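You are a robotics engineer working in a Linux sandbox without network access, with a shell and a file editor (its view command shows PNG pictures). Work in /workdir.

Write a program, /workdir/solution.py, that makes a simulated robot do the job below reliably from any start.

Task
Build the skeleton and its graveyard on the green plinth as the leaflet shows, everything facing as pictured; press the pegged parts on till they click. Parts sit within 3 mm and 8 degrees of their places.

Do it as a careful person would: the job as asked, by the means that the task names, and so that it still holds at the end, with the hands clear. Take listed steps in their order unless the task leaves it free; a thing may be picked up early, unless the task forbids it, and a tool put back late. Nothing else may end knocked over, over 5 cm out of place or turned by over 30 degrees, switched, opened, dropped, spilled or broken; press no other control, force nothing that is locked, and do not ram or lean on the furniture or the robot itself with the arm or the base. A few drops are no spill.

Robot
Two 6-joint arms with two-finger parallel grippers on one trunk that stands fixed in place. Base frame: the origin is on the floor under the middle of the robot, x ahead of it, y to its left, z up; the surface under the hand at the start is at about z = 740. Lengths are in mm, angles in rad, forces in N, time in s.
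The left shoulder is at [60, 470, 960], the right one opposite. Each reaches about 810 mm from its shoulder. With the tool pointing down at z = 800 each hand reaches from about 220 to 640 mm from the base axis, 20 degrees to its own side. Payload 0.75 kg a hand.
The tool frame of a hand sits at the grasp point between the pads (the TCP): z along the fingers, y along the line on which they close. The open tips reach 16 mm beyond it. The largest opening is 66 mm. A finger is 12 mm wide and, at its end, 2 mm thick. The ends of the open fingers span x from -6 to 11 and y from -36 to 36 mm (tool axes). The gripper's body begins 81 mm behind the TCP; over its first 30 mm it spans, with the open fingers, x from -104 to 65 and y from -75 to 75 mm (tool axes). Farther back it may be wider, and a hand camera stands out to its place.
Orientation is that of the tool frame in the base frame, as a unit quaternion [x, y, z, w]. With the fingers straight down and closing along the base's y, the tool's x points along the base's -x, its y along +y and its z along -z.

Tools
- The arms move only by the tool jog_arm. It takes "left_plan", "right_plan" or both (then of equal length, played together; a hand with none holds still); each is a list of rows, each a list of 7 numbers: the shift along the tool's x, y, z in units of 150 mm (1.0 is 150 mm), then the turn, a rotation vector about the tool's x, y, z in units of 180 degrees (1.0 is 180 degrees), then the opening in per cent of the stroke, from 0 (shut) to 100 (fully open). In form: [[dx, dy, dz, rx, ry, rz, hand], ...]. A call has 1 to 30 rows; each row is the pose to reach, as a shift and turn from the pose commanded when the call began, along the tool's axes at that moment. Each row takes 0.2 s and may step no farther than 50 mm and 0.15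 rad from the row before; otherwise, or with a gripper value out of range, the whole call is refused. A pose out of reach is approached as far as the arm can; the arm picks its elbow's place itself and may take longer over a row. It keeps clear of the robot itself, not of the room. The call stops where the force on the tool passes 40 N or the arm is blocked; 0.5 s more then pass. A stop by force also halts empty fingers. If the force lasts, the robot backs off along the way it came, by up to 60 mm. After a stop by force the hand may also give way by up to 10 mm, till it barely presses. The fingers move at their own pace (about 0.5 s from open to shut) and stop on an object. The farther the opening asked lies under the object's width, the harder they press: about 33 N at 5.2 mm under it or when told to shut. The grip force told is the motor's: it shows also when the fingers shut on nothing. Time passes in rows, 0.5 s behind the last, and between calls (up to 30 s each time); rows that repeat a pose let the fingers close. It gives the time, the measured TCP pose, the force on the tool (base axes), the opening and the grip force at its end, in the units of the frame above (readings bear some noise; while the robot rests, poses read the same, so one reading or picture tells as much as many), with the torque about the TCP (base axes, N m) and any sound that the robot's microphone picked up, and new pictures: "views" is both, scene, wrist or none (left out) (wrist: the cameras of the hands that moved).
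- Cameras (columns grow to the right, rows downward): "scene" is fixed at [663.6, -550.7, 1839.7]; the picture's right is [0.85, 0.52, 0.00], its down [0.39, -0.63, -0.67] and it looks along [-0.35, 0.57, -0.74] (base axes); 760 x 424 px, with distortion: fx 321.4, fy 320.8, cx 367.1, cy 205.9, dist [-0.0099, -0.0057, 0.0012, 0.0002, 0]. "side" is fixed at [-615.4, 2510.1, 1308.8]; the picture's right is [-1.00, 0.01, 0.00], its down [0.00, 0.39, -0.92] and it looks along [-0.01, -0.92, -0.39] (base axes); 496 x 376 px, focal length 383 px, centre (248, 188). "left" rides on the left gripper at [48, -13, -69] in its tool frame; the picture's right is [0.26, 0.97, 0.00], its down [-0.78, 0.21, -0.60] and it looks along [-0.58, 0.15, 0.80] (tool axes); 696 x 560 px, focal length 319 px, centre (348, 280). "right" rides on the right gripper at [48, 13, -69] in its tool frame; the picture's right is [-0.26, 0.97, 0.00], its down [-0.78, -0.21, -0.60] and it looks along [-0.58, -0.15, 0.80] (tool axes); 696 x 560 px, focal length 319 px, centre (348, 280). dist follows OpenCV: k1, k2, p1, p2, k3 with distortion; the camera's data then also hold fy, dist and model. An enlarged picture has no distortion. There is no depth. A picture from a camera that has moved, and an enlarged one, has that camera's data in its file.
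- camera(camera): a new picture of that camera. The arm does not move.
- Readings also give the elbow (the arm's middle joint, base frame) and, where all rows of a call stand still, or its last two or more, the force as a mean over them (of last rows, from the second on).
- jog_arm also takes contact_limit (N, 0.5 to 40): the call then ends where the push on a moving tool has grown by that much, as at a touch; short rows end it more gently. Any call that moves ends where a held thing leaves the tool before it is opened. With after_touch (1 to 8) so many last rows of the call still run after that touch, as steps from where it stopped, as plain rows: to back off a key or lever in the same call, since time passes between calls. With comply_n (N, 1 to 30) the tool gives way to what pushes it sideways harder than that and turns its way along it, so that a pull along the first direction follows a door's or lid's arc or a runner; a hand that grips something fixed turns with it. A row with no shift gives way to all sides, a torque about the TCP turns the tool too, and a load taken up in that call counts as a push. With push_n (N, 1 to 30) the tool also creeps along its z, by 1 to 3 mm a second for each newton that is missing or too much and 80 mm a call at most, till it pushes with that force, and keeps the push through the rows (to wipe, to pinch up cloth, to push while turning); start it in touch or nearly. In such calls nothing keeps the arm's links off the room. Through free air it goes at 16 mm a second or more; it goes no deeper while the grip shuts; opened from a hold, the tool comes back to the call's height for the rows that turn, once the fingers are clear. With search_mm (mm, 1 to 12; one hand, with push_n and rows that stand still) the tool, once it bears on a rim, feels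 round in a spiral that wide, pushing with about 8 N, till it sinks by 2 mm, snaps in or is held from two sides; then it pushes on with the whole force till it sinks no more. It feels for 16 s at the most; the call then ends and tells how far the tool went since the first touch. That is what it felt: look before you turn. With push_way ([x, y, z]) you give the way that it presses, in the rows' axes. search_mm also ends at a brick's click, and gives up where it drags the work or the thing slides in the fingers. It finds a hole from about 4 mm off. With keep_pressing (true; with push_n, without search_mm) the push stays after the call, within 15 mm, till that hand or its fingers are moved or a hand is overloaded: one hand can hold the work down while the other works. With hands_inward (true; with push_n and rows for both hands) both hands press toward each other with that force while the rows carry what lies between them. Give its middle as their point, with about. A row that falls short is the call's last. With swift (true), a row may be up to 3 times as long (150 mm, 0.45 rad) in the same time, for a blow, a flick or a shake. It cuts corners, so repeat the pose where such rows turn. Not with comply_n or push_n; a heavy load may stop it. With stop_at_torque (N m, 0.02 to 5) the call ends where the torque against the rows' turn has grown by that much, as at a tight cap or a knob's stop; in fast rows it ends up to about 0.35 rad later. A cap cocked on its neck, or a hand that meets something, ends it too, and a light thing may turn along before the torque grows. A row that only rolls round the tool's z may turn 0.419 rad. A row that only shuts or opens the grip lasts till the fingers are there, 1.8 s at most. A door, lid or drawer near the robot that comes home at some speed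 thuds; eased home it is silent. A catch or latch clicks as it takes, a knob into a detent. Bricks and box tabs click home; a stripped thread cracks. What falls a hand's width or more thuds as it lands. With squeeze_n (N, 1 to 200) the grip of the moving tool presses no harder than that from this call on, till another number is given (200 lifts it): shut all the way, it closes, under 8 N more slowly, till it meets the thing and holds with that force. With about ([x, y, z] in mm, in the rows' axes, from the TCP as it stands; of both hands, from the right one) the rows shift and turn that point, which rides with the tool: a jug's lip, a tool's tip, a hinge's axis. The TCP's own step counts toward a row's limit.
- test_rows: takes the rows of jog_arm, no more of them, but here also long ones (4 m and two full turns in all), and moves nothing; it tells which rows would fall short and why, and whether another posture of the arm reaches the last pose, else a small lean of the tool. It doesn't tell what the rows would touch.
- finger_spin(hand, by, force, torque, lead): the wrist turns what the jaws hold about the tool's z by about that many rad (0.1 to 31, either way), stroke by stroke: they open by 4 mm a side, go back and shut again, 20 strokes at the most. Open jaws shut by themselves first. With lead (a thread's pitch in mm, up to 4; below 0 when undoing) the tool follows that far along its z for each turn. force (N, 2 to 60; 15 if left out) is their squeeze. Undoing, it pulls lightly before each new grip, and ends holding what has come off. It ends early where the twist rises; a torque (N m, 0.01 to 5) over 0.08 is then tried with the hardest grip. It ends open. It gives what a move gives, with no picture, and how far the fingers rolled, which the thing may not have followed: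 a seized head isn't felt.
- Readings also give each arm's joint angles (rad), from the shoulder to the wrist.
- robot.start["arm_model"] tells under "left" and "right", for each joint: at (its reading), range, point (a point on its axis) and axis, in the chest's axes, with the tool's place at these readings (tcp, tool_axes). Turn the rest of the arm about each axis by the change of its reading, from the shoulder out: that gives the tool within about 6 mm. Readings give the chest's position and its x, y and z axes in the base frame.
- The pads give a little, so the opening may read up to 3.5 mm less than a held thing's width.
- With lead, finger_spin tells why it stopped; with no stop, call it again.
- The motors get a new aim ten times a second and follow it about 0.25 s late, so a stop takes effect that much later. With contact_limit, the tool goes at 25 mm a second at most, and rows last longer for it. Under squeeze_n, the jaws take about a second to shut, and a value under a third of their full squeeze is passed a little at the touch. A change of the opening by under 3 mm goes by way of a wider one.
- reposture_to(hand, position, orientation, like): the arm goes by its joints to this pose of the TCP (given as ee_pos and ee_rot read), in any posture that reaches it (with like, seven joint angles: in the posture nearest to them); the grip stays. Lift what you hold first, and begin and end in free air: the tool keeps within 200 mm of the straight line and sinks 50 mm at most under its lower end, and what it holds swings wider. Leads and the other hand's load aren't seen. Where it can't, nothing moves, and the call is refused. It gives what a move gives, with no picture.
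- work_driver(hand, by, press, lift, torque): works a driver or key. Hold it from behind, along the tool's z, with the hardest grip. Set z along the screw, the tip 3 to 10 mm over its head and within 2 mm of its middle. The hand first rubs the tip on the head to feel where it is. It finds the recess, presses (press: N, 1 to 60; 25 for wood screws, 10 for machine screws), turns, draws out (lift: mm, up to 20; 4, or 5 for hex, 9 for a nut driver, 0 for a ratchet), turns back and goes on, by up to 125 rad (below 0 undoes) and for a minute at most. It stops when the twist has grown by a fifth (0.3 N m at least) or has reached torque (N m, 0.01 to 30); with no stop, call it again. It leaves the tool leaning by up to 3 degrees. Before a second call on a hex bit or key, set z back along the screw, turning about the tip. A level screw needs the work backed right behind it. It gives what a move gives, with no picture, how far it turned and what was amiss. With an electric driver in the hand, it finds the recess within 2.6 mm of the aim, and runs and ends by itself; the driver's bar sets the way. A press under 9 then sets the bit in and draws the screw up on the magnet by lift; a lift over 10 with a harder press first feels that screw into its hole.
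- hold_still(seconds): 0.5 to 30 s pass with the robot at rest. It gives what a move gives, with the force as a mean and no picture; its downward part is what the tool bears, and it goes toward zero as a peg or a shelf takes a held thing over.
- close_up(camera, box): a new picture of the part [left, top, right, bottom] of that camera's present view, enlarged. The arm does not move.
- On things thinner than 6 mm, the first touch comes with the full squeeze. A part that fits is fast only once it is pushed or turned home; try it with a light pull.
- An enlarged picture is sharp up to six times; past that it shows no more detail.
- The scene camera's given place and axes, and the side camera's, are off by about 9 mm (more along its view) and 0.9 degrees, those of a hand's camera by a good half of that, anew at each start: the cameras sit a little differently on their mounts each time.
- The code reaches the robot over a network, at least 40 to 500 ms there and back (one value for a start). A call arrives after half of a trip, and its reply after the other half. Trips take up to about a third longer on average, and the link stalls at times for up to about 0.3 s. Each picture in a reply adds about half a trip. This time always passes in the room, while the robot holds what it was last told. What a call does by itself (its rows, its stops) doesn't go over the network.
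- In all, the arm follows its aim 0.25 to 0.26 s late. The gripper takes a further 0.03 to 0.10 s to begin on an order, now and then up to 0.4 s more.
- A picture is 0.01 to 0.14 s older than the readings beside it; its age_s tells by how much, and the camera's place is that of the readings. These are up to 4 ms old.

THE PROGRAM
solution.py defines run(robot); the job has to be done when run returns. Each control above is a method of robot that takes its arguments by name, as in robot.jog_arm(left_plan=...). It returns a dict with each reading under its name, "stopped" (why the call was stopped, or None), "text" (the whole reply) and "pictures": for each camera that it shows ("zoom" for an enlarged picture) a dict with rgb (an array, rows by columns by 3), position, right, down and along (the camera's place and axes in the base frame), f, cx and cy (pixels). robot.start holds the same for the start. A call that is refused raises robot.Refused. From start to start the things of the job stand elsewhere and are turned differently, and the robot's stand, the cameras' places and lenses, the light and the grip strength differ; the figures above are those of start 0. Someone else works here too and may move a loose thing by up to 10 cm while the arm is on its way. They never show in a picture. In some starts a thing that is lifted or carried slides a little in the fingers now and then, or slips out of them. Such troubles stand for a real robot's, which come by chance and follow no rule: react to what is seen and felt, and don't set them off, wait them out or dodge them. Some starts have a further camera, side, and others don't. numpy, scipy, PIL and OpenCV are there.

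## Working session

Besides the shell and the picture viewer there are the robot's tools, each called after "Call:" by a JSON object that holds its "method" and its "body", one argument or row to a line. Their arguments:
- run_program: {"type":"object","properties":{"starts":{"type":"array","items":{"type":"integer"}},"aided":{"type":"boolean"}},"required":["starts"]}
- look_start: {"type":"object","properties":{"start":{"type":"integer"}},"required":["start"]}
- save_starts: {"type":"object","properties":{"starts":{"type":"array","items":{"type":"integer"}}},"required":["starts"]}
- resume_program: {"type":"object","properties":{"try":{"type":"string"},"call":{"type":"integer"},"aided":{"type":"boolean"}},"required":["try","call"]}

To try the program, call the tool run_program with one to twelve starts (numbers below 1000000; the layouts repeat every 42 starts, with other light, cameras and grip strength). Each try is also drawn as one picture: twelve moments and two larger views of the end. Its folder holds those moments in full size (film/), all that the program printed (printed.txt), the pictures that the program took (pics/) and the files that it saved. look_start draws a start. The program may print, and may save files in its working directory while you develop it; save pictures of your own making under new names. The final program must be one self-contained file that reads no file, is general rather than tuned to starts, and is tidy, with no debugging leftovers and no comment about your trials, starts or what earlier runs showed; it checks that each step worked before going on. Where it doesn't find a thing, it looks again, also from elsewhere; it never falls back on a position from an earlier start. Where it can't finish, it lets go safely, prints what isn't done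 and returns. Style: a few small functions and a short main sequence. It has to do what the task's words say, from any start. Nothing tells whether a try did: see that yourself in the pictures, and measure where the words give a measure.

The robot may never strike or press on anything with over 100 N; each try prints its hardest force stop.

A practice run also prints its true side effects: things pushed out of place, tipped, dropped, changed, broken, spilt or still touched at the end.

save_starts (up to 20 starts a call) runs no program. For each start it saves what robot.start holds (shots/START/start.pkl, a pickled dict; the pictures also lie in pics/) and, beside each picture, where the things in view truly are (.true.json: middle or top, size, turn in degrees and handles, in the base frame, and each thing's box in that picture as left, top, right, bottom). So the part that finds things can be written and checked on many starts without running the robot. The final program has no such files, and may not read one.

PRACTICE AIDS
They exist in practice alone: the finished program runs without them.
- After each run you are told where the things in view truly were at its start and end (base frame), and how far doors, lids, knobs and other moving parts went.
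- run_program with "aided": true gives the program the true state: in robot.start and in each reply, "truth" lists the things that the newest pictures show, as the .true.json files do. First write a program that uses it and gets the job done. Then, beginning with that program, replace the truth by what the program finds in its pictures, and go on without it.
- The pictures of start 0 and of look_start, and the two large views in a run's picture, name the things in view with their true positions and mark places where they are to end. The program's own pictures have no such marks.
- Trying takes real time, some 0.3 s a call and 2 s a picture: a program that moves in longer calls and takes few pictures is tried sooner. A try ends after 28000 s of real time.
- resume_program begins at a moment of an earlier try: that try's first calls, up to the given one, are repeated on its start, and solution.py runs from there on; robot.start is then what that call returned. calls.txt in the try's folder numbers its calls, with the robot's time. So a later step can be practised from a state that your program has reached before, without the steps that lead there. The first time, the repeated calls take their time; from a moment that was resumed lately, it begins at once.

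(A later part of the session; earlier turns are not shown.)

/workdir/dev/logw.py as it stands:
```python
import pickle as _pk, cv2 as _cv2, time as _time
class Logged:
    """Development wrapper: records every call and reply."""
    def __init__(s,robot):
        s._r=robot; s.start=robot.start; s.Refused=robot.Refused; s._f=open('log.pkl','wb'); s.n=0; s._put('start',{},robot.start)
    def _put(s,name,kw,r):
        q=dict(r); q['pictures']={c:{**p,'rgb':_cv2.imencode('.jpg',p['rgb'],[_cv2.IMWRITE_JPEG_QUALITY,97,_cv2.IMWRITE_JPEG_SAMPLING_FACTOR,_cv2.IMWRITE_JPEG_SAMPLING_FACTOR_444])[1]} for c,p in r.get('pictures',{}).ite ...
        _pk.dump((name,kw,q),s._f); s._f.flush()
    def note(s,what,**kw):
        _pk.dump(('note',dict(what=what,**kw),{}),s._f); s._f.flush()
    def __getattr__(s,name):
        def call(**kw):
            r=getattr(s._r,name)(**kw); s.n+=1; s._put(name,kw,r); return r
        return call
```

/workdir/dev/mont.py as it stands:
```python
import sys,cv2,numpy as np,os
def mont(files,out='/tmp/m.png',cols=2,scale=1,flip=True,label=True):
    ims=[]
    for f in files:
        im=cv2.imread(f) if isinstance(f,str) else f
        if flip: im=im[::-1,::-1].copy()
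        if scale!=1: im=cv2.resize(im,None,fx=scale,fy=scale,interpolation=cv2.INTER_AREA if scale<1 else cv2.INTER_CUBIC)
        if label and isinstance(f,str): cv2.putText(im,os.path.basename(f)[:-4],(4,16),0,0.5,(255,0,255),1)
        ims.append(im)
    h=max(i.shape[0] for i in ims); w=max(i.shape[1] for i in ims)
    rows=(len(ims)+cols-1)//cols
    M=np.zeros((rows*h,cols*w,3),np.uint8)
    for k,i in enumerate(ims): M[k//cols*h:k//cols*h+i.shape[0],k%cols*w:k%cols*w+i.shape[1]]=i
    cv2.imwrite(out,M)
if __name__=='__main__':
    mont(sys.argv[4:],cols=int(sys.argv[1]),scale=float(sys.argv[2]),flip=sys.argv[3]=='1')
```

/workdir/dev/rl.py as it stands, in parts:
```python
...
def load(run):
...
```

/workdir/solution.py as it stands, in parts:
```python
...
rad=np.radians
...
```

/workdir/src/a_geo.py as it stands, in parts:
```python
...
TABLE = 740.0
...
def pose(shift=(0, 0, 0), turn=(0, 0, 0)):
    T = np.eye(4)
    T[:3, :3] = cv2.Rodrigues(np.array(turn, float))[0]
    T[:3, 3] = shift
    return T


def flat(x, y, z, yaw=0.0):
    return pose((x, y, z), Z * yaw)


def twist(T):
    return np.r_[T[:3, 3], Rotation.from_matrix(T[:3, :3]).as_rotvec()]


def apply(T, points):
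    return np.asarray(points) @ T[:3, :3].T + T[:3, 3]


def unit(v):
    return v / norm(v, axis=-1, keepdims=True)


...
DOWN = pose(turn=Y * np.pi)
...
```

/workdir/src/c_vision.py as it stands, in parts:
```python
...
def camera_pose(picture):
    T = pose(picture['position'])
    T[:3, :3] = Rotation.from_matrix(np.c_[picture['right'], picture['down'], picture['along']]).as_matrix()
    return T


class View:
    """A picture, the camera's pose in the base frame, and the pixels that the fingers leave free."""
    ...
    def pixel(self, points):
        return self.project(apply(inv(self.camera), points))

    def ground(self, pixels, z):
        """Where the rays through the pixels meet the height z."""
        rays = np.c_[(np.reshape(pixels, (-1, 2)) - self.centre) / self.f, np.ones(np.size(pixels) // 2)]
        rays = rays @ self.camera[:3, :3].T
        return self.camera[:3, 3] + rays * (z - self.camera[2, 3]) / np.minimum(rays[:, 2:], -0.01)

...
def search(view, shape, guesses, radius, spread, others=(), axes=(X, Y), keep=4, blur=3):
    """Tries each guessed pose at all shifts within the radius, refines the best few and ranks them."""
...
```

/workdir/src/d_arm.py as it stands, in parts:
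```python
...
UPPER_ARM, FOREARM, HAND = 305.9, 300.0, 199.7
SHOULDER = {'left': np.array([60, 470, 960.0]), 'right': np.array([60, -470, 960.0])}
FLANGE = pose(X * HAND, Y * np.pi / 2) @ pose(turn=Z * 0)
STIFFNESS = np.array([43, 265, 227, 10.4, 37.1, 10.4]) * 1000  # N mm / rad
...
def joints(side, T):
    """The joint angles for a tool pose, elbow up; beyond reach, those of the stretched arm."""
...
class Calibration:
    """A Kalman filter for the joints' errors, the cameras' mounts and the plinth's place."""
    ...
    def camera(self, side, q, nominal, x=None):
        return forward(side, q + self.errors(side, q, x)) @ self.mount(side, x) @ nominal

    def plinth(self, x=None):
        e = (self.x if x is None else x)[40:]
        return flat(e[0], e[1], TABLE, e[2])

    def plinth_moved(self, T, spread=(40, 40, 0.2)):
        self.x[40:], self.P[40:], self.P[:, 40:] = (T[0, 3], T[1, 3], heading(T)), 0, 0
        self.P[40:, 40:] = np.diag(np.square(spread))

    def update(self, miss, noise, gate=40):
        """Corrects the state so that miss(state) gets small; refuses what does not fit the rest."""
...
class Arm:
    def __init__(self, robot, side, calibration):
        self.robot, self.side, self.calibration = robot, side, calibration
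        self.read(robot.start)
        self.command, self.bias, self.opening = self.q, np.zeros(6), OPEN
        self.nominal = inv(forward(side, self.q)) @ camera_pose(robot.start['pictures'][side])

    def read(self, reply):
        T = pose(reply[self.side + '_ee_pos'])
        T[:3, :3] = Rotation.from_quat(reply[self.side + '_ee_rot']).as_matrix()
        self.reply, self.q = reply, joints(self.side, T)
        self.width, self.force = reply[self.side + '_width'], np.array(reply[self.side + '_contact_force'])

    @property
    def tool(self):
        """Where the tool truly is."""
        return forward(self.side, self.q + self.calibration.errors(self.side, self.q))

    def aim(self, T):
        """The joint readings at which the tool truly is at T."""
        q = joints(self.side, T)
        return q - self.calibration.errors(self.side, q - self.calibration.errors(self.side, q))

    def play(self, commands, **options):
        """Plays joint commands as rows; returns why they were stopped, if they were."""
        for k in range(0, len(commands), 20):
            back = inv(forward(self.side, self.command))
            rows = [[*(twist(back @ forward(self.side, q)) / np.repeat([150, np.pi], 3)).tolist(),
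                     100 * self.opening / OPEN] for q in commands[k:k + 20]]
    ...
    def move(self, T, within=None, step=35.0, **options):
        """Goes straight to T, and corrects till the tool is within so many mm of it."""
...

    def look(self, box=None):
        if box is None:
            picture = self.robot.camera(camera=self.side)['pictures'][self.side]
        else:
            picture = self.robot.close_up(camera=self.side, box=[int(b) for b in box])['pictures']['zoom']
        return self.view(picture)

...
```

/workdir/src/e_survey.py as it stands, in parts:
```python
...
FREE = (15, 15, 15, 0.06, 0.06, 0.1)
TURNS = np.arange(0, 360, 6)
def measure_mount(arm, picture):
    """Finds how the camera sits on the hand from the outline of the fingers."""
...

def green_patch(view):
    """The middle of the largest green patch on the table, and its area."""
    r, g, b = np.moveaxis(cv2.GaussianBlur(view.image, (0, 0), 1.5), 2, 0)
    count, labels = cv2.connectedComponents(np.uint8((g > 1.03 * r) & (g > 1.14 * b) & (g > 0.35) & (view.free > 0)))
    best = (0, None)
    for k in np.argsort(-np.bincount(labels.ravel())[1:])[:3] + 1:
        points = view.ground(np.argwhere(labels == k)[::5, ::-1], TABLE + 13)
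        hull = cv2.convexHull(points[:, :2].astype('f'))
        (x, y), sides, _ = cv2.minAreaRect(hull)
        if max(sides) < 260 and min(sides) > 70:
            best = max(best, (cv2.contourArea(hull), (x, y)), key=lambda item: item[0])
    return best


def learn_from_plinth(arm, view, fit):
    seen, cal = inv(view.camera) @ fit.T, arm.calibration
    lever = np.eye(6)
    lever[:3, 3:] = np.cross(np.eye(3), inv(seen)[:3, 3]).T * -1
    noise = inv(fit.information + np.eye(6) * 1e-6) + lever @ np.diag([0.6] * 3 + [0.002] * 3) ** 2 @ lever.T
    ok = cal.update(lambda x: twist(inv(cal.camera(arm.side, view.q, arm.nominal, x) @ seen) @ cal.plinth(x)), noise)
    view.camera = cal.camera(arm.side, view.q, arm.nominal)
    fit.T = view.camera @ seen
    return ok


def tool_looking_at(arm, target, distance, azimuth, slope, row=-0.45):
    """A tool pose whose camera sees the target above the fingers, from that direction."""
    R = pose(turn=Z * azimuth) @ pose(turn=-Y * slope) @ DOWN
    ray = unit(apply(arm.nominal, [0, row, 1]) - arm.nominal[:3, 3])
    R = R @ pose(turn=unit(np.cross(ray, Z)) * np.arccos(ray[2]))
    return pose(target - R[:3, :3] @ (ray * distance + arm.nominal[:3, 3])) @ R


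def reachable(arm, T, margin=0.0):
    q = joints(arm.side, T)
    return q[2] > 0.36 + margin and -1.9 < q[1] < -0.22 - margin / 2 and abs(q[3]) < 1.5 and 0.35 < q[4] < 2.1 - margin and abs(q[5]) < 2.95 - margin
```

View /tmp/m1.png

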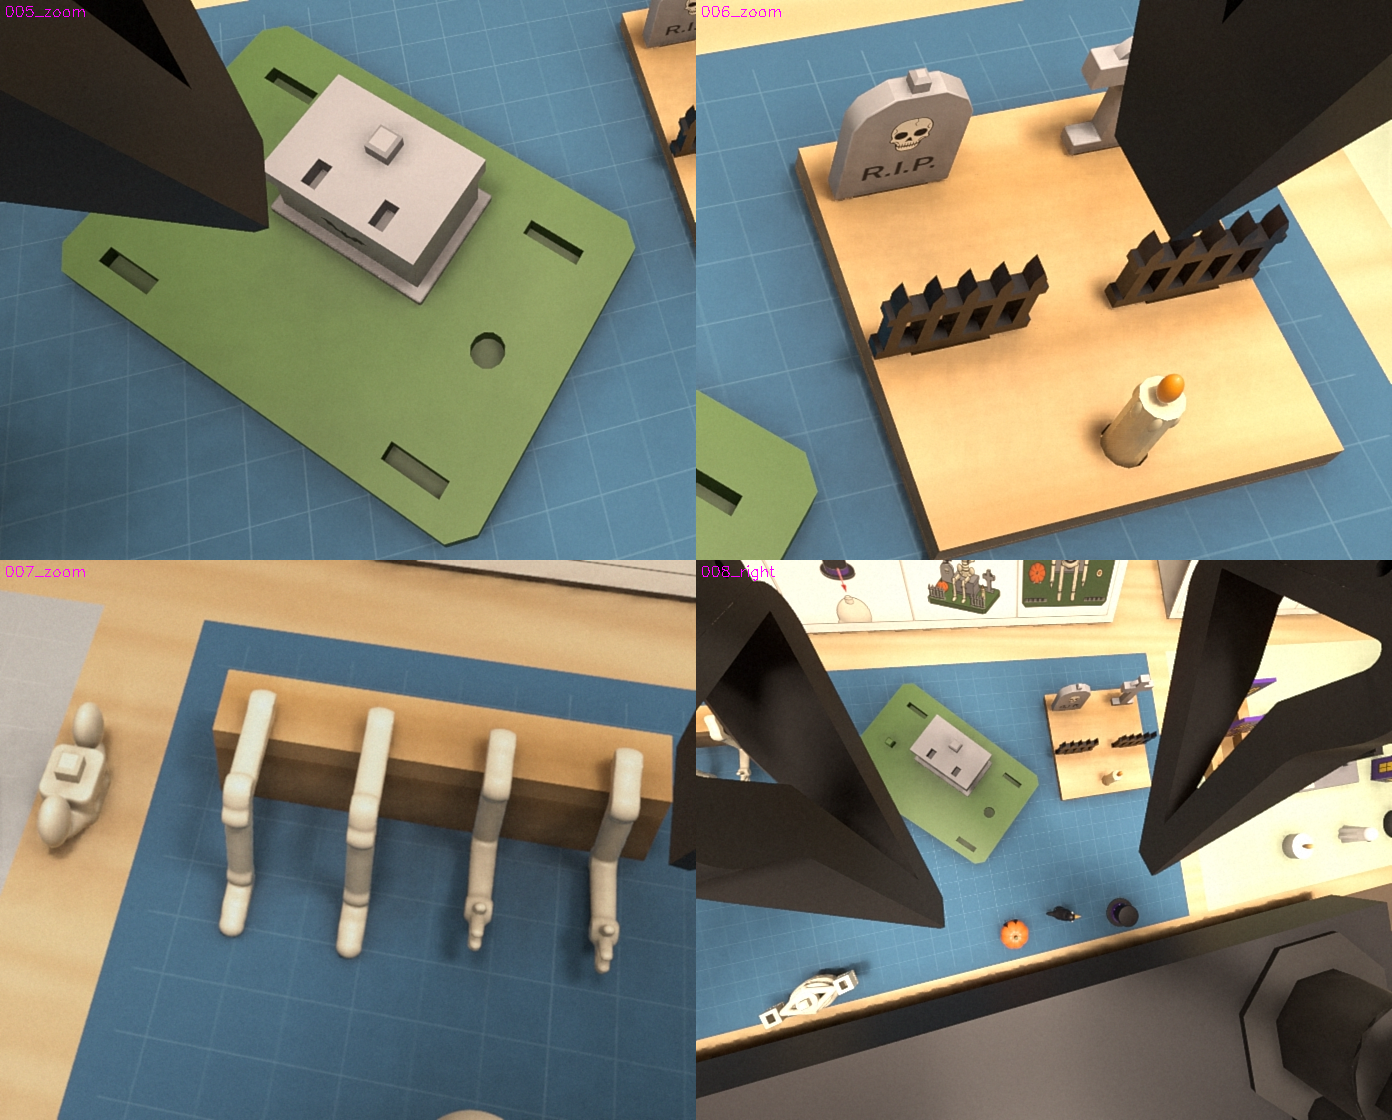

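View /tmp/m.png

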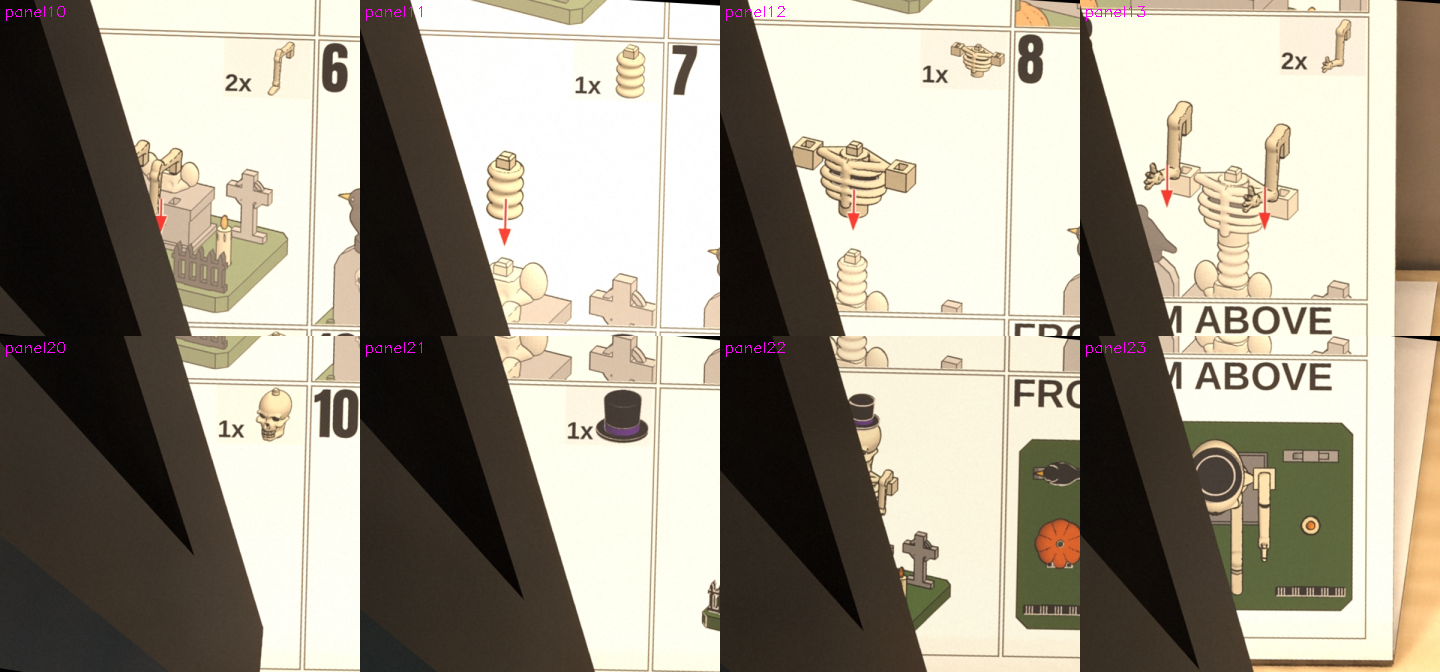

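```bash
cd /workdir; rm -f /tmp/m.png; python dev/mont.py 4 0.7 0 runs/006_start0/panel*.png; python - <<'E'
import json,glob,numpy as np
for s in range(42):
    th={}
    for f in glob.glob(f'shots/{s}/pics/*.true.json'):
        for t in json.load(open(f))['things']:
            th[(t['name'],tuple(t['centre']))]=t
    short={'graveyard plinth':'PL','gravestone':'st','grinning pumpkin':'pu','raven':'ra','pelvis':'pe','backbone':'bb','ribcage':'rc','grinning skull':'sk'}
    o=[]
    for k,v in short.items():
        for (n,c),t in th.items():
            if n==k: o.append(f"{v}({c[0]:.0f},{c[1]:.0f},{t['yaw']:.0f})")
    oth=set(n for n,c in th)-set(short)-{'grave cross','picket fence','toy candle','leg bone','arm bone'}
    print(s,' '.join(o),[ (n,c[:2]) for n,c in th if n in oth])
E
```

```text
0 PL(421,-101,-135) st(486,-260,-90) pu(220,-148,99) ra(233,-206,78) pe(472,232,179) bb(335,226,-136) rc(212,63,-77) sk(354,86,-74) []
1 PL(381,11,-88) st(486,-160,-90) pu(254,-100,39) ra(341,145,-92) pe(499,23,60) bb(535,311,-128) rc(351,309,-139) sk(313,220,42) []
2 PL(427,-137,-17) st(486,-310,-90) pu(241,-274,-2) ra(259,-83,-163) pe(379,163,-72) bb(329,102,114) rc(257,68,-90) sk(251,-195,134) []
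3 PL(407,-29,-94) st(486,-210,-90) pu(533,-120,156) ra(291,-95,-146) pe(261,50,-37) bb(266,161,-122) rc(360,181,5) sk(533,40,139) []
4 PL(487,-53,-76) st(536,-210,-90) pu(599,-352,-78) ra(351,-11,-162) pe(328,-77,101) bb(475,255,-4) rc(390,265,-101) sk(422,119,88) []
5 PL(518,32,1) st(536,-110,-90) pu(584,-135,175) ra(347,16,-103) pe(356,173,115) bb(509,381,-164) rc(395,333,97) sk(579,157,22) []
6 PL(451,-143,-90) st(536,-310,-90) pu(295,-235,32) ra(589,-453,-5) pe(347,-152,89) bb(553,-107,-12) rc(295,158,156) sk(432,39,28) []
7 PL(518,-120,10) st(536,-260,-90) pu(266,-348,83) ra(542,7,74) pe(280,215,76) bb(600,68,-179) rc(322,121,-168) sk(367,-62,-147) []
8 PL(401,-143,-90) st(486,-310,-90) pu(325,-415,142) ra(282,-234,166) bb(356,74,-123) rc(272,6,66) sk(511,-54,-165) [('top hat', (536.0, -500.0))]
9 PL(443,-93,-25) st(486,-260,-90) pu(592,-378,115) ra(551,-272,-140) pe(374,163,-29) bb(539,96,-35) rc(273,-7,56) sk(371,69,138) []
10 PL(506,-23,-95) st(536,-210,-90) pu(289,-299,119) ra(423,-171,-128) pe(396,185,52) bb(349,-23,-116) rc(468,271,158) sk(381,75,83) []
11 PL(442,-68,-27) st(486,-260,-90) pu(289,-355,166) pe(285,-54,-38) bb(466,219,-117) rc(289,203,-107) sk(351,101,13) [('top hat', (529.0, -399.0))]
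12 PL(512,-76,175) st(586,-210,-90) pu(352,-282,-179) ra(300,-133,-161) pe(448,172,-33) bb(616,313,114) rc(454,259,77) sk(417,-221,-123) []
13 PL(394,-99,85) st(486,-260,-90) pu(546,-393,149) ra(213,-282,-20) pe(244,187,156) bb(404,243,-85) rc(336,100,16) sk(521,-44,-174) []
14 PL(457,-106,-104) st(536,-260,-90) pu(314,-201,176) ra(294,-393,46) pe(342,116,86) bb(344,168,-1) rc(274,214,66) sk(405,52,126) []
15 PL(397,-74,-92) st(486,-260,-90) pu(256,-49,104) ra(534,-73,-116) pe(258,-121,-115) bb(608,198,-74) rc(272,101,112) sk(365,192,152) []
16 PL(495,-104,-95) st(536,-260,-90) pu(340,-209,-137) ra(359,-130,111) pe(286,-23,-61) bb(541,26,-92) rc(252,71,-80) sk(430,94,43) []
17 PL(404,-114,89) st(486,-260,-90) pu(547,-400,153) pe(233,121,-18) bb(447,234,10) rc(270,192,31) sk(377,68,-107) [('top hat', (274.0, -169.0))]
18 PL(532,-88,-99) st(536,-260,-90) pu(344,-204,-177) ra(286,-151,179) pe(374,-58,150) bb(590,176,112) rc(346,207,-22) sk(362,113,-103) []
19 PL(405,-118,-81) st(486,-260,-90) pu(301,-413,108) ra(198,-145,-144) pe(366,31,73) bb(409,201,178) rc(267,94,-104) sk(539,-105,-37) []
20 PL(394,-19,-88) st(486,-210,-90) pu(526,-367,-16) ra(501,-145,-120) pe(283,47,54) bb(371,224,10) rc(228,258,-96) sk(514,16,67) []
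21 PL(472,-108,-88) st(536,-260,-90) pu(281,-269,-67) ra(308,-119,164) pe(307,136,43) bb(591,-2,-144) rc(280,229,63) sk(322,28,87) [('top hat', (351.0, -169.0))]
22 PL(376,-114,103) st(486,-260,-90) pu(253,-238,151) ra(243,-98,175) pe(374,57,1) bb(491,-87,-134) rc(273,75,-51) sk(386,160,167) []
23 PL(409,-81,-85) st(486,-260,-90) pu(550,-344,-180) ra(248,-333,-50) pe(280,113,77) bb(270,181,-6) rc(375,103,-71) sk(528,-125,-24) []
24 PL(310,-193,-1) st(486,-360,-90) pu(546,-511,90) ra(271,-34,73) pe(246,76,-67) bb(366,143,-18) rc(535,157,121) sk(347,42,72) []
25 PL(380,-175,-82) st(486,-360,-90) pu(301,-363,-36) ra(237,-246,-13) pe(377,80,-167) bb(286,169,-57) rc(248,34,-80) sk(375,-24,-101) []
26 PL(413,-110,-86) st(486,-260,-90) pu(355,-391,-109) ra(280,-70,20) pe(271,104,165) bb(207,146,-151) rc(271,251,179) sk(532,265,-107) []
27 PL(414,-112,172) st(486,-260,-90) pu(250,-320,-21) ra(337,-385,-117) pe(378,41,-121) bb(330,176,116) rc(252,31,-10) sk(516,239,27) []
28 PL(475,-214,-85) st(536,-360,-90) pu(310,-317,127) ra(306,-234,-128) pe(405,-3,-28) bb(240,45,-160) rc(315,-21,-26) sk(357,-144,98) []
29 PL(400,-126,179) st(486,-260,-90) pu(280,-351,68) ra(334,2,66) pe(535,36,-92) bb(294,197,-107) rc(366,115,-170) sk(398,4,157) []
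30 PL(269,-83,96) st(486,-310,-90) pu(517,-463,22) ra(266,-368,-152) pe(513,-182,45) bb(402,48,-163) rc(325,121,-36) sk(420,162,-82) []
31 PL(427,-159,178) st(486,-360,-90) pu(277,-382,-30) ra(262,-283,7) pe(537,-44,-69) bb(389,9,-174) rc(339,113,-141) sk(312,-31,-174) []
32 PL(496,-141,-22) st(536,-310,-90) pu(294,-432,-36) ra(312,-283,17) pe(312,-106,-110) bb(484,165,127) rc(307,96,-82) sk(426,104,58) []
33 PL(436,-131,-144) st(486,-310,-90) pu(586,-417,172) bb(536,58,-172) rc(327,165,-121) sk(266,-23,175) [('top hat', (251.0, -249.0)), ('spider leg', (338.0, 260.0))]
34 PL(456,-33,123) st(486,-210,-90) pu(282,-284,81) ra(300,-199,-147) bb(551,165,-102) rc(329,191,-24) sk(287,102,-108) [('top hat', (308.0, -16.0))]
35 PL(339,-110,-85) st(536,-110,-90) pu(463,-11,-129) ra(375,-266,-180) pe(442,224,57) bb(408,379,42) rc(585,423,-84) sk(590,142,4) []
36 PL(481,-149,1) st(536,-310,-90) pu(558,-471,110) ra(338,-6,90) pe(533,177,32) bb(492,-40,-59) rc(307,151,-55) sk(396,8,-173) []
37 PL(428,-169,-81) st(486,-360,-90) pu(555,-423,-154) ra(261,-400,70) pe(394,77,-88) bb(285,-224,29) rc(327,39,-91) sk(273,-87,56) []
38 PL(513,-155,0) st(536,-260,-90) pu(369,-396,-66) ra(352,-123,58) pe(464,-7,69) bb(366,238,-116) rc(495,221,-179) sk(289,96,-40) []
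39 PL(411,-73,166) st(486,-260,-90) pu(257,-355,-178) ra(530,-239,-93) pe(316,195,31) bb(461,232,23) rc(241,215,-70) sk(336,109,-77) []
40 PL(394,-214,-91) st(486,-360,-90) pu(269,-301,-154) ra(399,-57,40) pe(502,-177,-52) bb(342,108,-154) rc(317,-72,166) sk(315,36,106) []
41 PL(443,-116,95) st(536,-310,-90) pu(267,-258,171) ra(550,-204,29) pe(267,-63,-35) bb(446,41,-62) rc(413,106,35) sk(269,202,84) []
```

View /tmp/m.png

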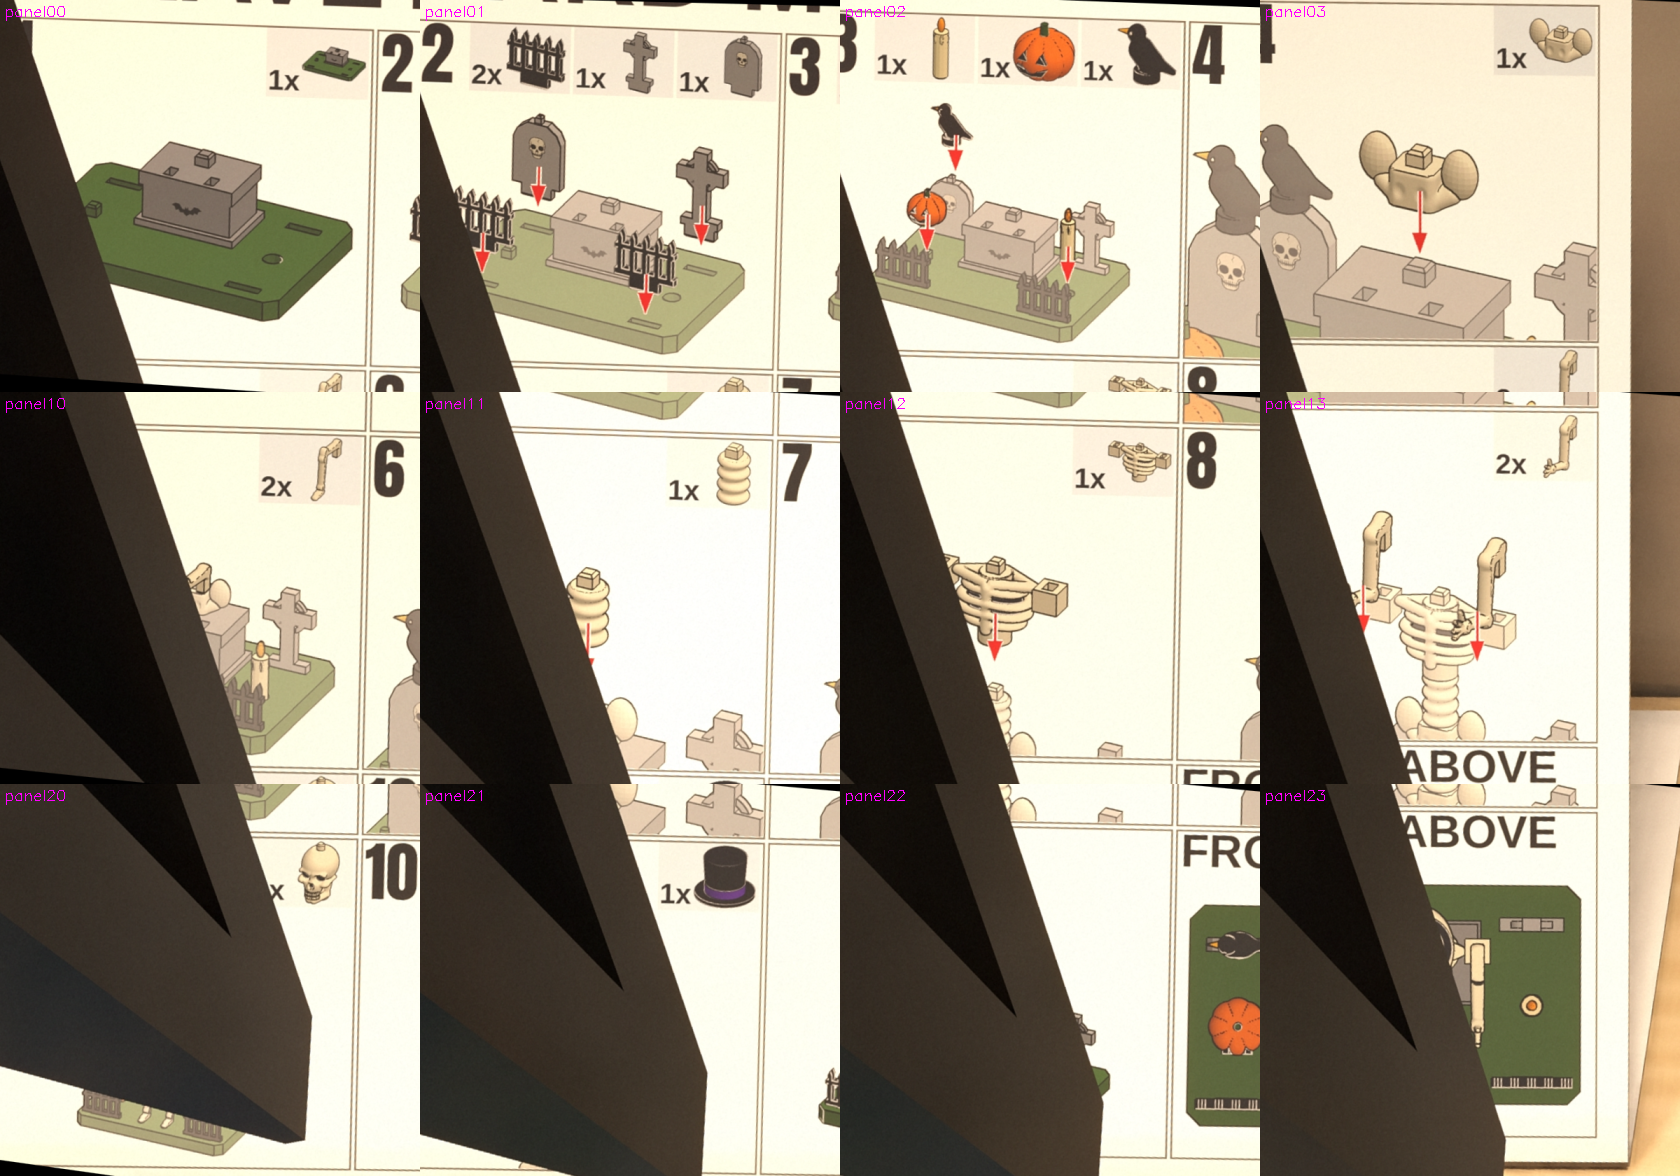

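```bash
cd /workdir; cat > dev/build.sh <<'E'
#!/bin/bash
# usage: build.sh main.py
cd /workdir; cat src/[a-y]_*.py dev/logw.py $1 > solution.py; python -m py_compile solution.py && rm -rf __pycache__ && wc -l solution.py
E
chmod +x dev/build.sh
python - <<'E'
import re
p='/workdir/src/e_survey.py'; s=open(p).read()
a=s.index('def green_patch'); 
s=s[:a]+'''def green_patch(view):
    """The middle of the largest green patch on the table, and its area."""
    r, g, b = np.moveaxis(cv2.GaussianBlur(view.image, (0, 0), 1.5), 2, 0)
    count, labels = cv2.connectedComponents(np.uint8((g > 1.02 * r) & (g > 1.12 * b) & (g > 0.3) & (view.free > 0)))
    best = (0, None)
    for k in np.argsort(-np.bincount(labels.ravel())[1:])[:4] + 1:
        points = view.ground(np.argwhere(labels == k)[::5, ::-1], TABLE + 13)
        hull = cv2.convexHull(points[:, :2].astype('f'))
        (x, y), sides, _ = cv2.minAreaRect(hull)
        if max(sides) < 260 and min(sides) > 70 and x < 680:
            best = max(best, (cv2.contourArea(hull), (x, y)), key=lambda item: item[0])
    return best


def learn_from_plinth(arm, view, fit):
    seen, cal = inv(view.camera) @ fit.T, arm.calibration
    lever = np.eye(6)
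    lever[:3, 3:] = np.cross(np.eye(3), inv(seen)[:3, 3])
    noise = inv(fit.information + np.eye(6) * 1e-6) + lever @ np.diag([0.6] * 3 + [0.002] * 3) ** 2 @ lever.T
    ok = cal.update(lambda x: twist(inv(cal.camera(arm.side, view.q, arm.nominal, x) @ seen) @ cal.plinth(x)), noise)
    view.camera = cal.camera(arm.side, view.q, arm.nominal)
    fit.T = view.camera @ seen
    return ok


def tool_looking_at(arm, target, distance, way, roll, row=-0.45):
    """A tool pose whose camera sees the target above the fingers, along that way."""
    ray = unit(apply(arm.nominal, [0, row, 1]) - arm.nominal[:3, 3])
    swing = lambda a, b: pose(turn=unit(np.cross(a, b) + 1e-9) * np.arccos(np.clip(a @ b, -1, 1)))
    R = swing(-Z, way) @ pose(turn=Z * roll) @ DOWN @ swing(ray, Z)
    return pose(target - R[:3, :3] @ (ray * distance + arm.nominal[:3, 3])) @ R


def slack(side, T):
    """How far the nearest joint stays from its limit at this tool pose."""
    q = joints(side, T)
    return min(q[2] - 0.25, q[1] + 1.95, 2 * (-0.15 - q[1]), 1.6 - abs(q[3]), q[4] - 0.25, 2.2 - q[4], 3.05 - abs(q[5]))


def slanted(azimuth, slope):
    return np.array([np.cos(azimuth) * np.sin(slope), np.sin(azimuth) * np.sin(slope), -np.cos(slope)])


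def viewpoints(arm, target, distances, slopes, floor):
    """All tried tool poses within reach that look at the target and stay above the floor."""
    away = np.arctan2(*(target - SHOULDER[arm.side])[1::-1])
    poses = [tool_looking_at(arm, target, d, slanted(away + a, s), away + r) for d in distances for s in rad(slopes)
             for a in rad(np.arange(0, 360, 30)) for r in rad(np.arange(-120, 121, 40))]
    return [T for T in poses if slack(arm.side, T) > 0.2 and T[2, 3] > floor and 230 < T[0, 3] < 540]


def frame(view, points, margin=12.0):
    """A box of the picture that holds the points."""
    pixels, size = view.pixel(points), np.array(view.free.shape[::-1])
    half = min(1, max(1 / 6, ((np.ptp(pixels, axis=0) + 2 * margin) / size).max())) * size / 2
    middle = np.clip((pixels.min(0) + pixels.max(0)) / 2, half, size - half)
    return np.r_[middle - half, middle + half]


def close_look(arm, points, margin=12.0):
    return arm.look(frame(arm.sight, points, margin))


def find_plinth(arm, around):
    """Looks for the plinth near a place, turned any way."""
    target = np.r_[around, TABLE + 13]
    poses = viewpoints(arm, target, (330, 400), (15, 30, 45), 930)
    arm.move(min(poses, key=lambda T: norm(joints(arm.side, T) - arm.q) - T[2, 2] * -2))
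    view = arm.look()
    around = green_patch(view)[1] or around
    fit = search(view, PLINTH, [flat(*around, TABLE, yaw) for yaw in rad(TURNS)], 45, FREE, keep=10, blur=5)[0]
    log('plinth', arm.side, around, fit.score, twist(fit.T))
    return view, fit


def calibrate(arm, count=6):
    """Learns the arm's errors from looking at the plinth in postures that differ as much as they can."""
    cal = arm.calibration
    poses = viewpoints(arm, cal.plinth()[:3, 3] + 20 * Z, (250, 330, 430), (10, 25, 40, 55), 900)
    postures, been = np.array([joints(arm.side, T) for T in poses]), [arm.q]
    for _ in range(count):
        gaps = norm((postures[:, None] - been) * [3, 2, 1.5, 1.5, 1.5, 0.5], axis=2).min(1)
        been.append(postures[gaps.argmax()])
        arm.move(poses[gaps.argmax()])
        view = close_look(arm, apply(cal.plinth(), PLINTH.corners), 30)
        fit = search(view, PLINTH, [cal.plinth() @ pose(turn=Z * a) for a in rad([-4, 0, 4])], 30, FREE, keep=6, blur=7)[0]
        before = twist(inv(cal.plinth()) @ fit.T)
        ok = fit.score > 0.6 and learn_from_plinth(arm, view, fit)
        log('calibrate', arm.side, fit.score, ok, cal.surprise, before[:3], np.degrees(before[3:]), 'reached', twist(inv(poses[gaps.argmax()]) @ arm.tool)[:3])
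'''
open(p,'w').write(s)
p='/workdir/src/d_arm.py'; s=open(p).read()
s=s.replace('''    def look(self, box=None):''','''    @property
    def sight(self):
        """The camera's present view, without a picture."""
        view = copy(self.blank)
        view.camera = self.calibration.camera(self.side, self.q, self.nominal)
        return view

    def look(self, box=None):''')
s=s.replace('''camera_pose(robot.start['pictures'][side])
''','''camera_pose(robot.start['pictures'][side])
        self.blank = View(robot.start['pictures'][side], None)
''')
s=s.replace("FLANGE = pose(X * HAND, Y * np.pi / 2) @ pose(turn=Z * 0)","FLANGE = pose(X * HAND, Y * np.pi / 2)")
open(p,'w').write(s)
p='/workdir/src/a_geo.py'; s=open(p).read()
s="from copy import copy\n\n"+s
open(p,'w').write(s)
E
cat > dev/m1.py <<'E'

def park(arm):
    s = np.sign(SHOULDER[arm.side][1])
    arm.move(flat(330, 400 * s, 1030) @ DOWN)

def begin(robot):
    cal = Calibration()
    L, R = (Arm(robot, side, cal) for side in ('left', 'right'))
    for arm in (L, R):
        measure_mount(arm, robot.start['pictures'][arm.side])
    area, around = max((green_patch(a.view(robot.start['pictures'][a.side])) for a in (L, R)), key=lambda i: i[0])
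    around = around or (400, -100)
    park(L)
    view, fit = find_plinth(R, around)
    cal.plinth_moved(fit.T)
    log(learn_from_plinth(R, view, fit), cal.surprise)
    calibrate(R)
    park(R)
    view, fit = find_plinth(L, cal.plinth()[:2, 3])
    log(learn_from_plinth(L, view, fit), cal.surprise)
    calibrate(L)
    park(L)
    return cal, L, R

def truth(robot, name):
    return [flat(*t['centre'][:2], t['foot_top_z'][0], rad(t['yaw'])) for t in robot.start['truth']['things' ] if t['name'] == name] if isinstance(robot.start['truth'], dict) else [flat(*t['centre'][:2], t['foot_top_z'][0], rad(t['yaw'])) for t in robot.start['truth'] if t['name'] == name]

def run(robot):
    robot = Logged(robot)
    cal, L, R = begin(robot)
    log('plinth', cal.x[40:42], np.degrees(cal.x[42]), 'sd', np.sqrt(np.diag(cal.P))[40:], 'true', twist(truth(robot, 'graveyard plinth')[0]) * [1,1,1,57.3,57.3,57.3])
    log(np.degrees(cal.x[:14])); log(np.degrees(cal.x[20:34]))
    robot.note('cal', x=cal.x, P=cal.P)
    for arm in (L, R):
        s = np.sign(SHOULDER[arm.side][1])
        for x, y in ((270, 400), (470, 380), (470, 120), (270, 100)):
            target = np.array([x + 20, y * s - 30, TABLE])
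            for slope in range(0, 60, 5):
                T = tool_looking_at(arm, target, 400, slanted(np.arctan2(*(target - SHOULDER[arm.side])[1::-1]), rad(slope)), 0, row=-0.5)
                if slack(arm.side, T) > 0.15: break
            arm.move(T); log(slope, T[:3, 3], slack(arm.side, T), arm.tool[:3,3])
            robot.note('survey', side=arm.side)
            arm.look()
        park(arm)
E
dev/build.sh dev/m1.py
```

```text
658 solution.py
```

Call:
{"method": "run_program", "body": {
  "starts": [0,5,30],
  "aided": true
}}

```text
start 0: the program ran to its end; ended at 175 s after 62 calls; force stops 0; side effects: none; picture: runs/011_start0/film.png
truly, at the start (base frame, mm): graveyard plinth middle [421.0, -101.0, 771.0], turned -135.0 degrees; gravestone middle [486.0, -260.0, 776.0], turned -90.0 degrees; grave cross middle [486.0, -336.0, 779.0], turned -90.0 degrees; picket fence middle [431.0, -260.0, 766.0], turned -90.0 degrees; picket fence middle [431.0, -336.0, 766.0], turned -90.0 degrees; toy candle middle [388.0, -298.0, 770.0], turned -90.0 degrees; leg bone middle [464.0, 169.0, 767.0], turned 180.0 degrees; arm bone middle [465.0, 93.0, 768.0], turned 180.0 degrees; leg bone middle [464.0, 131.0, 767.0], turned 180.0 degrees; arm bone middle [465.0, 55.0, 768.0], turned 180.0 degrees; grinning pumpkin middle [220.0, -148.0, 755.0], turned 99.0 degrees; raven middle [233.0, -206.0, 757.0], turned 78.0 degrees; pelvis middle [472.0, 232.0, 753.0], turned 179.0 degrees; backbone middle [335.0, 226.0, 758.0], turned -136.0 degrees; ribcage middle [212.0, 63.0, 765.0], turned -77.0 degrees; grinning skull middle [354.0, 86.0, 773.0], turned -74.0 degrees
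truly, at the end (base frame, mm): graveyard plinth middle [421.0, -101.0, 771.0], turned -135.0 degrees; gravestone middle [486.0, -260.0, 776.0], turned -90.0 degrees; grave cross middle [486.0, -336.0, 779.0], turned -90.0 degrees; picket fence middle [431.0, -260.0, 766.0], turned -90.0 degrees; picket fence middle [431.0, -336.0, 766.0], turned -90.0 degrees; toy candle middle [388.0, -298.0, 770.0], turned -90.0 degrees; leg bone middle [464.0, 169.0, 767.0], turned 180.0 degrees; arm bone middle [465.0, 93.0, 768.0], turned 180.0 degrees; leg bone middle [464.0, 131.0, 767.0], turned 180.0 degrees; arm bone middle [465.0, 55.0, 768.0], turned 180.0 degrees; grinning pumpkin middle [220.0, -148.0, 755.0], turned 99.0 degrees; raven middle [233.0, -206.0, 757.0], turned 78.0 degrees; pelvis middle [472.0, 232.0, 753.0], turned 179.0 degrees; backbone middle [335.0, 226.0, 758.0], turned -136.0 degrees; ribcage middle [212.0, 63.0, 765.0], turned -77.0 degrees; grinning skull middle [354.0, 86.0, 773.0], turned -74.0 degrees

start 5: the program ran to its end; ended at 152 s after 62 calls; force stops 0; side effects: none; picture: runs/011_start5/film.png
truly, at the start (base frame, mm): graveyard plinth middle [518.0, 32.0, 771.0], turned 1.0 degrees; gravestone middle [536.0, -110.0, 776.0], turned -90.0 degrees; grave cross middle [536.0, -186.0, 779.0], turned -90.0 degrees; picket fence middle [481.0, -110.0, 766.0], turned -90.0 degrees; picket fence middle [481.0, -186.0, 766.0], turned -90.0 degrees; toy candle middle [438.0, -148.0, 770.0], turned -90.0 degrees; leg bone middle [514.0, 319.0, 767.0], turned 180.0 degrees; arm bone middle [515.0, 243.0, 768.0], turned 180.0 degrees; leg bone middle [514.0, 281.0, 767.0], turned 180.0 degrees; arm bone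 middle [515.0, 205.0, 768.0], turned 180.0 degrees; grinning pumpkin middle [584.0, -135.0, 755.0], turned 175.0 degrees; raven middle [347.0, 16.0, 757.0], turned -103.0 degrees; pelvis middle [356.0, 173.0, 753.0], turned 115.0 degrees; backbone middle [509.0, 381.0, 758.0], turned -164.0 degrees; ribcage middle [395.0, 333.0, 765.0], turned 97.0 degrees; grinning skull middle [579.0, 157.0, 773.0], turned 22.0 degrees
truly, at the end (base frame, mm): graveyard plinth middle [518.0, 32.0, 771.0], turned 1.0 degrees; gravestone middle [536.0, -110.0, 776.0], turned -90.0 degrees; grave cross middle [536.0, -186.0, 779.0], turned -90.0 degrees; picket fence middle [481.0, -110.0, 766.0], turned -90.0 degrees; toy candle middle [438.0, -148.0, 770.0], turned -90.0 degrees; leg bone middle [514.0, 319.0, 767.0], turned 180.0 degrees; arm bone middle [515.0, 243.0, 768.0], turned 180.0 degrees; leg bone middle [514.0, 281.0, 767.0], turned 180.0 degrees; arm bone middle [515.0, 205.0, 768.0], turned 180.0 degrees; grinning pumpkin middle [584.0, -135.0, 755.0], turned 175.0 degrees; raven middle [347.0, 16.0, 757.0], turned -103.0 degrees; pelvis middle [356.0, 173.0, 753.0], turned 115.0 degrees; backbone middle [509.0, 381.0, 758.0], turned -164.0 degrees; ribcage middle [395.0, 333.0, 765.0], turned 97.0 degrees; grinning skull middle [579.0, 157.0, 773.0], turned 22.0 degrees; top hat middle [298.0, -5.0, 753.0], turned 82.0 degrees

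start 30: the program ran to its end; ended at 131 s after 58 calls; force stops 0; side effects: none; picture: runs/011_start30/film.png
truly, at the start (base frame, mm): graveyard plinth middle [269.0, -83.0, 771.0], turned 96.0 degrees; gravestone middle [486.0, -310.0, 776.0], turned -90.0 degrees; grave cross middle [486.0, -386.0, 779.0], turned -90.0 degrees; picket fence middle [431.0, -310.0, 766.0], turned -90.0 degrees; picket fence middle [431.0, -386.0, 766.0], turned -90.0 degrees; toy candle middle [388.0, -348.0, 770.0], turned -90.0 degrees; leg bone middle [464.0, 119.0, 767.0], turned 180.0 degrees; arm bone middle [465.0, 43.0, 768.0], turned 180.0 degrees; leg bone middle [464.0, 81.0, 767.0], turned -180.0 degrees; arm bone middle [465.0, 5.0, 768.0], turned 180.0 degrees; grinning pumpkin middle [517.0, -463.0, 755.0], turned 22.0 degrees; raven middle [266.0, -368.0, 757.0], turned -152.0 degrees; pelvis middle [513.0, -182.0, 753.0], turned 45.0 degrees; backbone middle [402.0, 48.0, 758.0], turned -163.0 degrees; ribcage middle [325.0, 121.0, 765.0], turned -36.0 degrees; grinning skull middle [420.0, 162.0, 773.0], turned -82.0 degrees
truly, at the end (base frame, mm): graveyard plinth middle [269.0, -83.0, 771.0], turned 96.0 degrees; gravestone middle [486.0, -310.0, 776.0], turned -90.0 degrees; grave cross middle [486.0, -386.0, 779.0], turned -90.0 degrees; picket fence middle [431.0, -310.0, 766.0], turned -90.0 degrees; picket fence middle [431.0, -386.0, 766.0], turned -90.0 degrees; toy candle middle [388.0, -348.0, 770.0], turned -90.0 degrees; leg bone middle [464.0, 119.0, 767.0], turned 180.0 degrees; arm bone middle [465.0, 43.0, 768.0], turned 180.0 degrees; leg bone middle [464.0, 81.0, 767.0], turned -180.0 degrees; arm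 bone middle [465.0, 5.0, 768.0], turned 180.0 degrees; grinning pumpkin middle [517.0, -463.0, 755.0], turned 22.0 degrees; raven middle [266.0, -368.0, 757.0], turned -152.0 degrees; pelvis middle [513.0, -182.0, 753.0], turned 45.0 degrees; backbone middle [402.0, 48.0, 758.0], turned -163.0 degrees; ribcage middle [325.0, 121.0, 765.0], turned -36.0 degrees; grinning skull middle [420.0, 162.0, 773.0], turned -82.0 degrees
```

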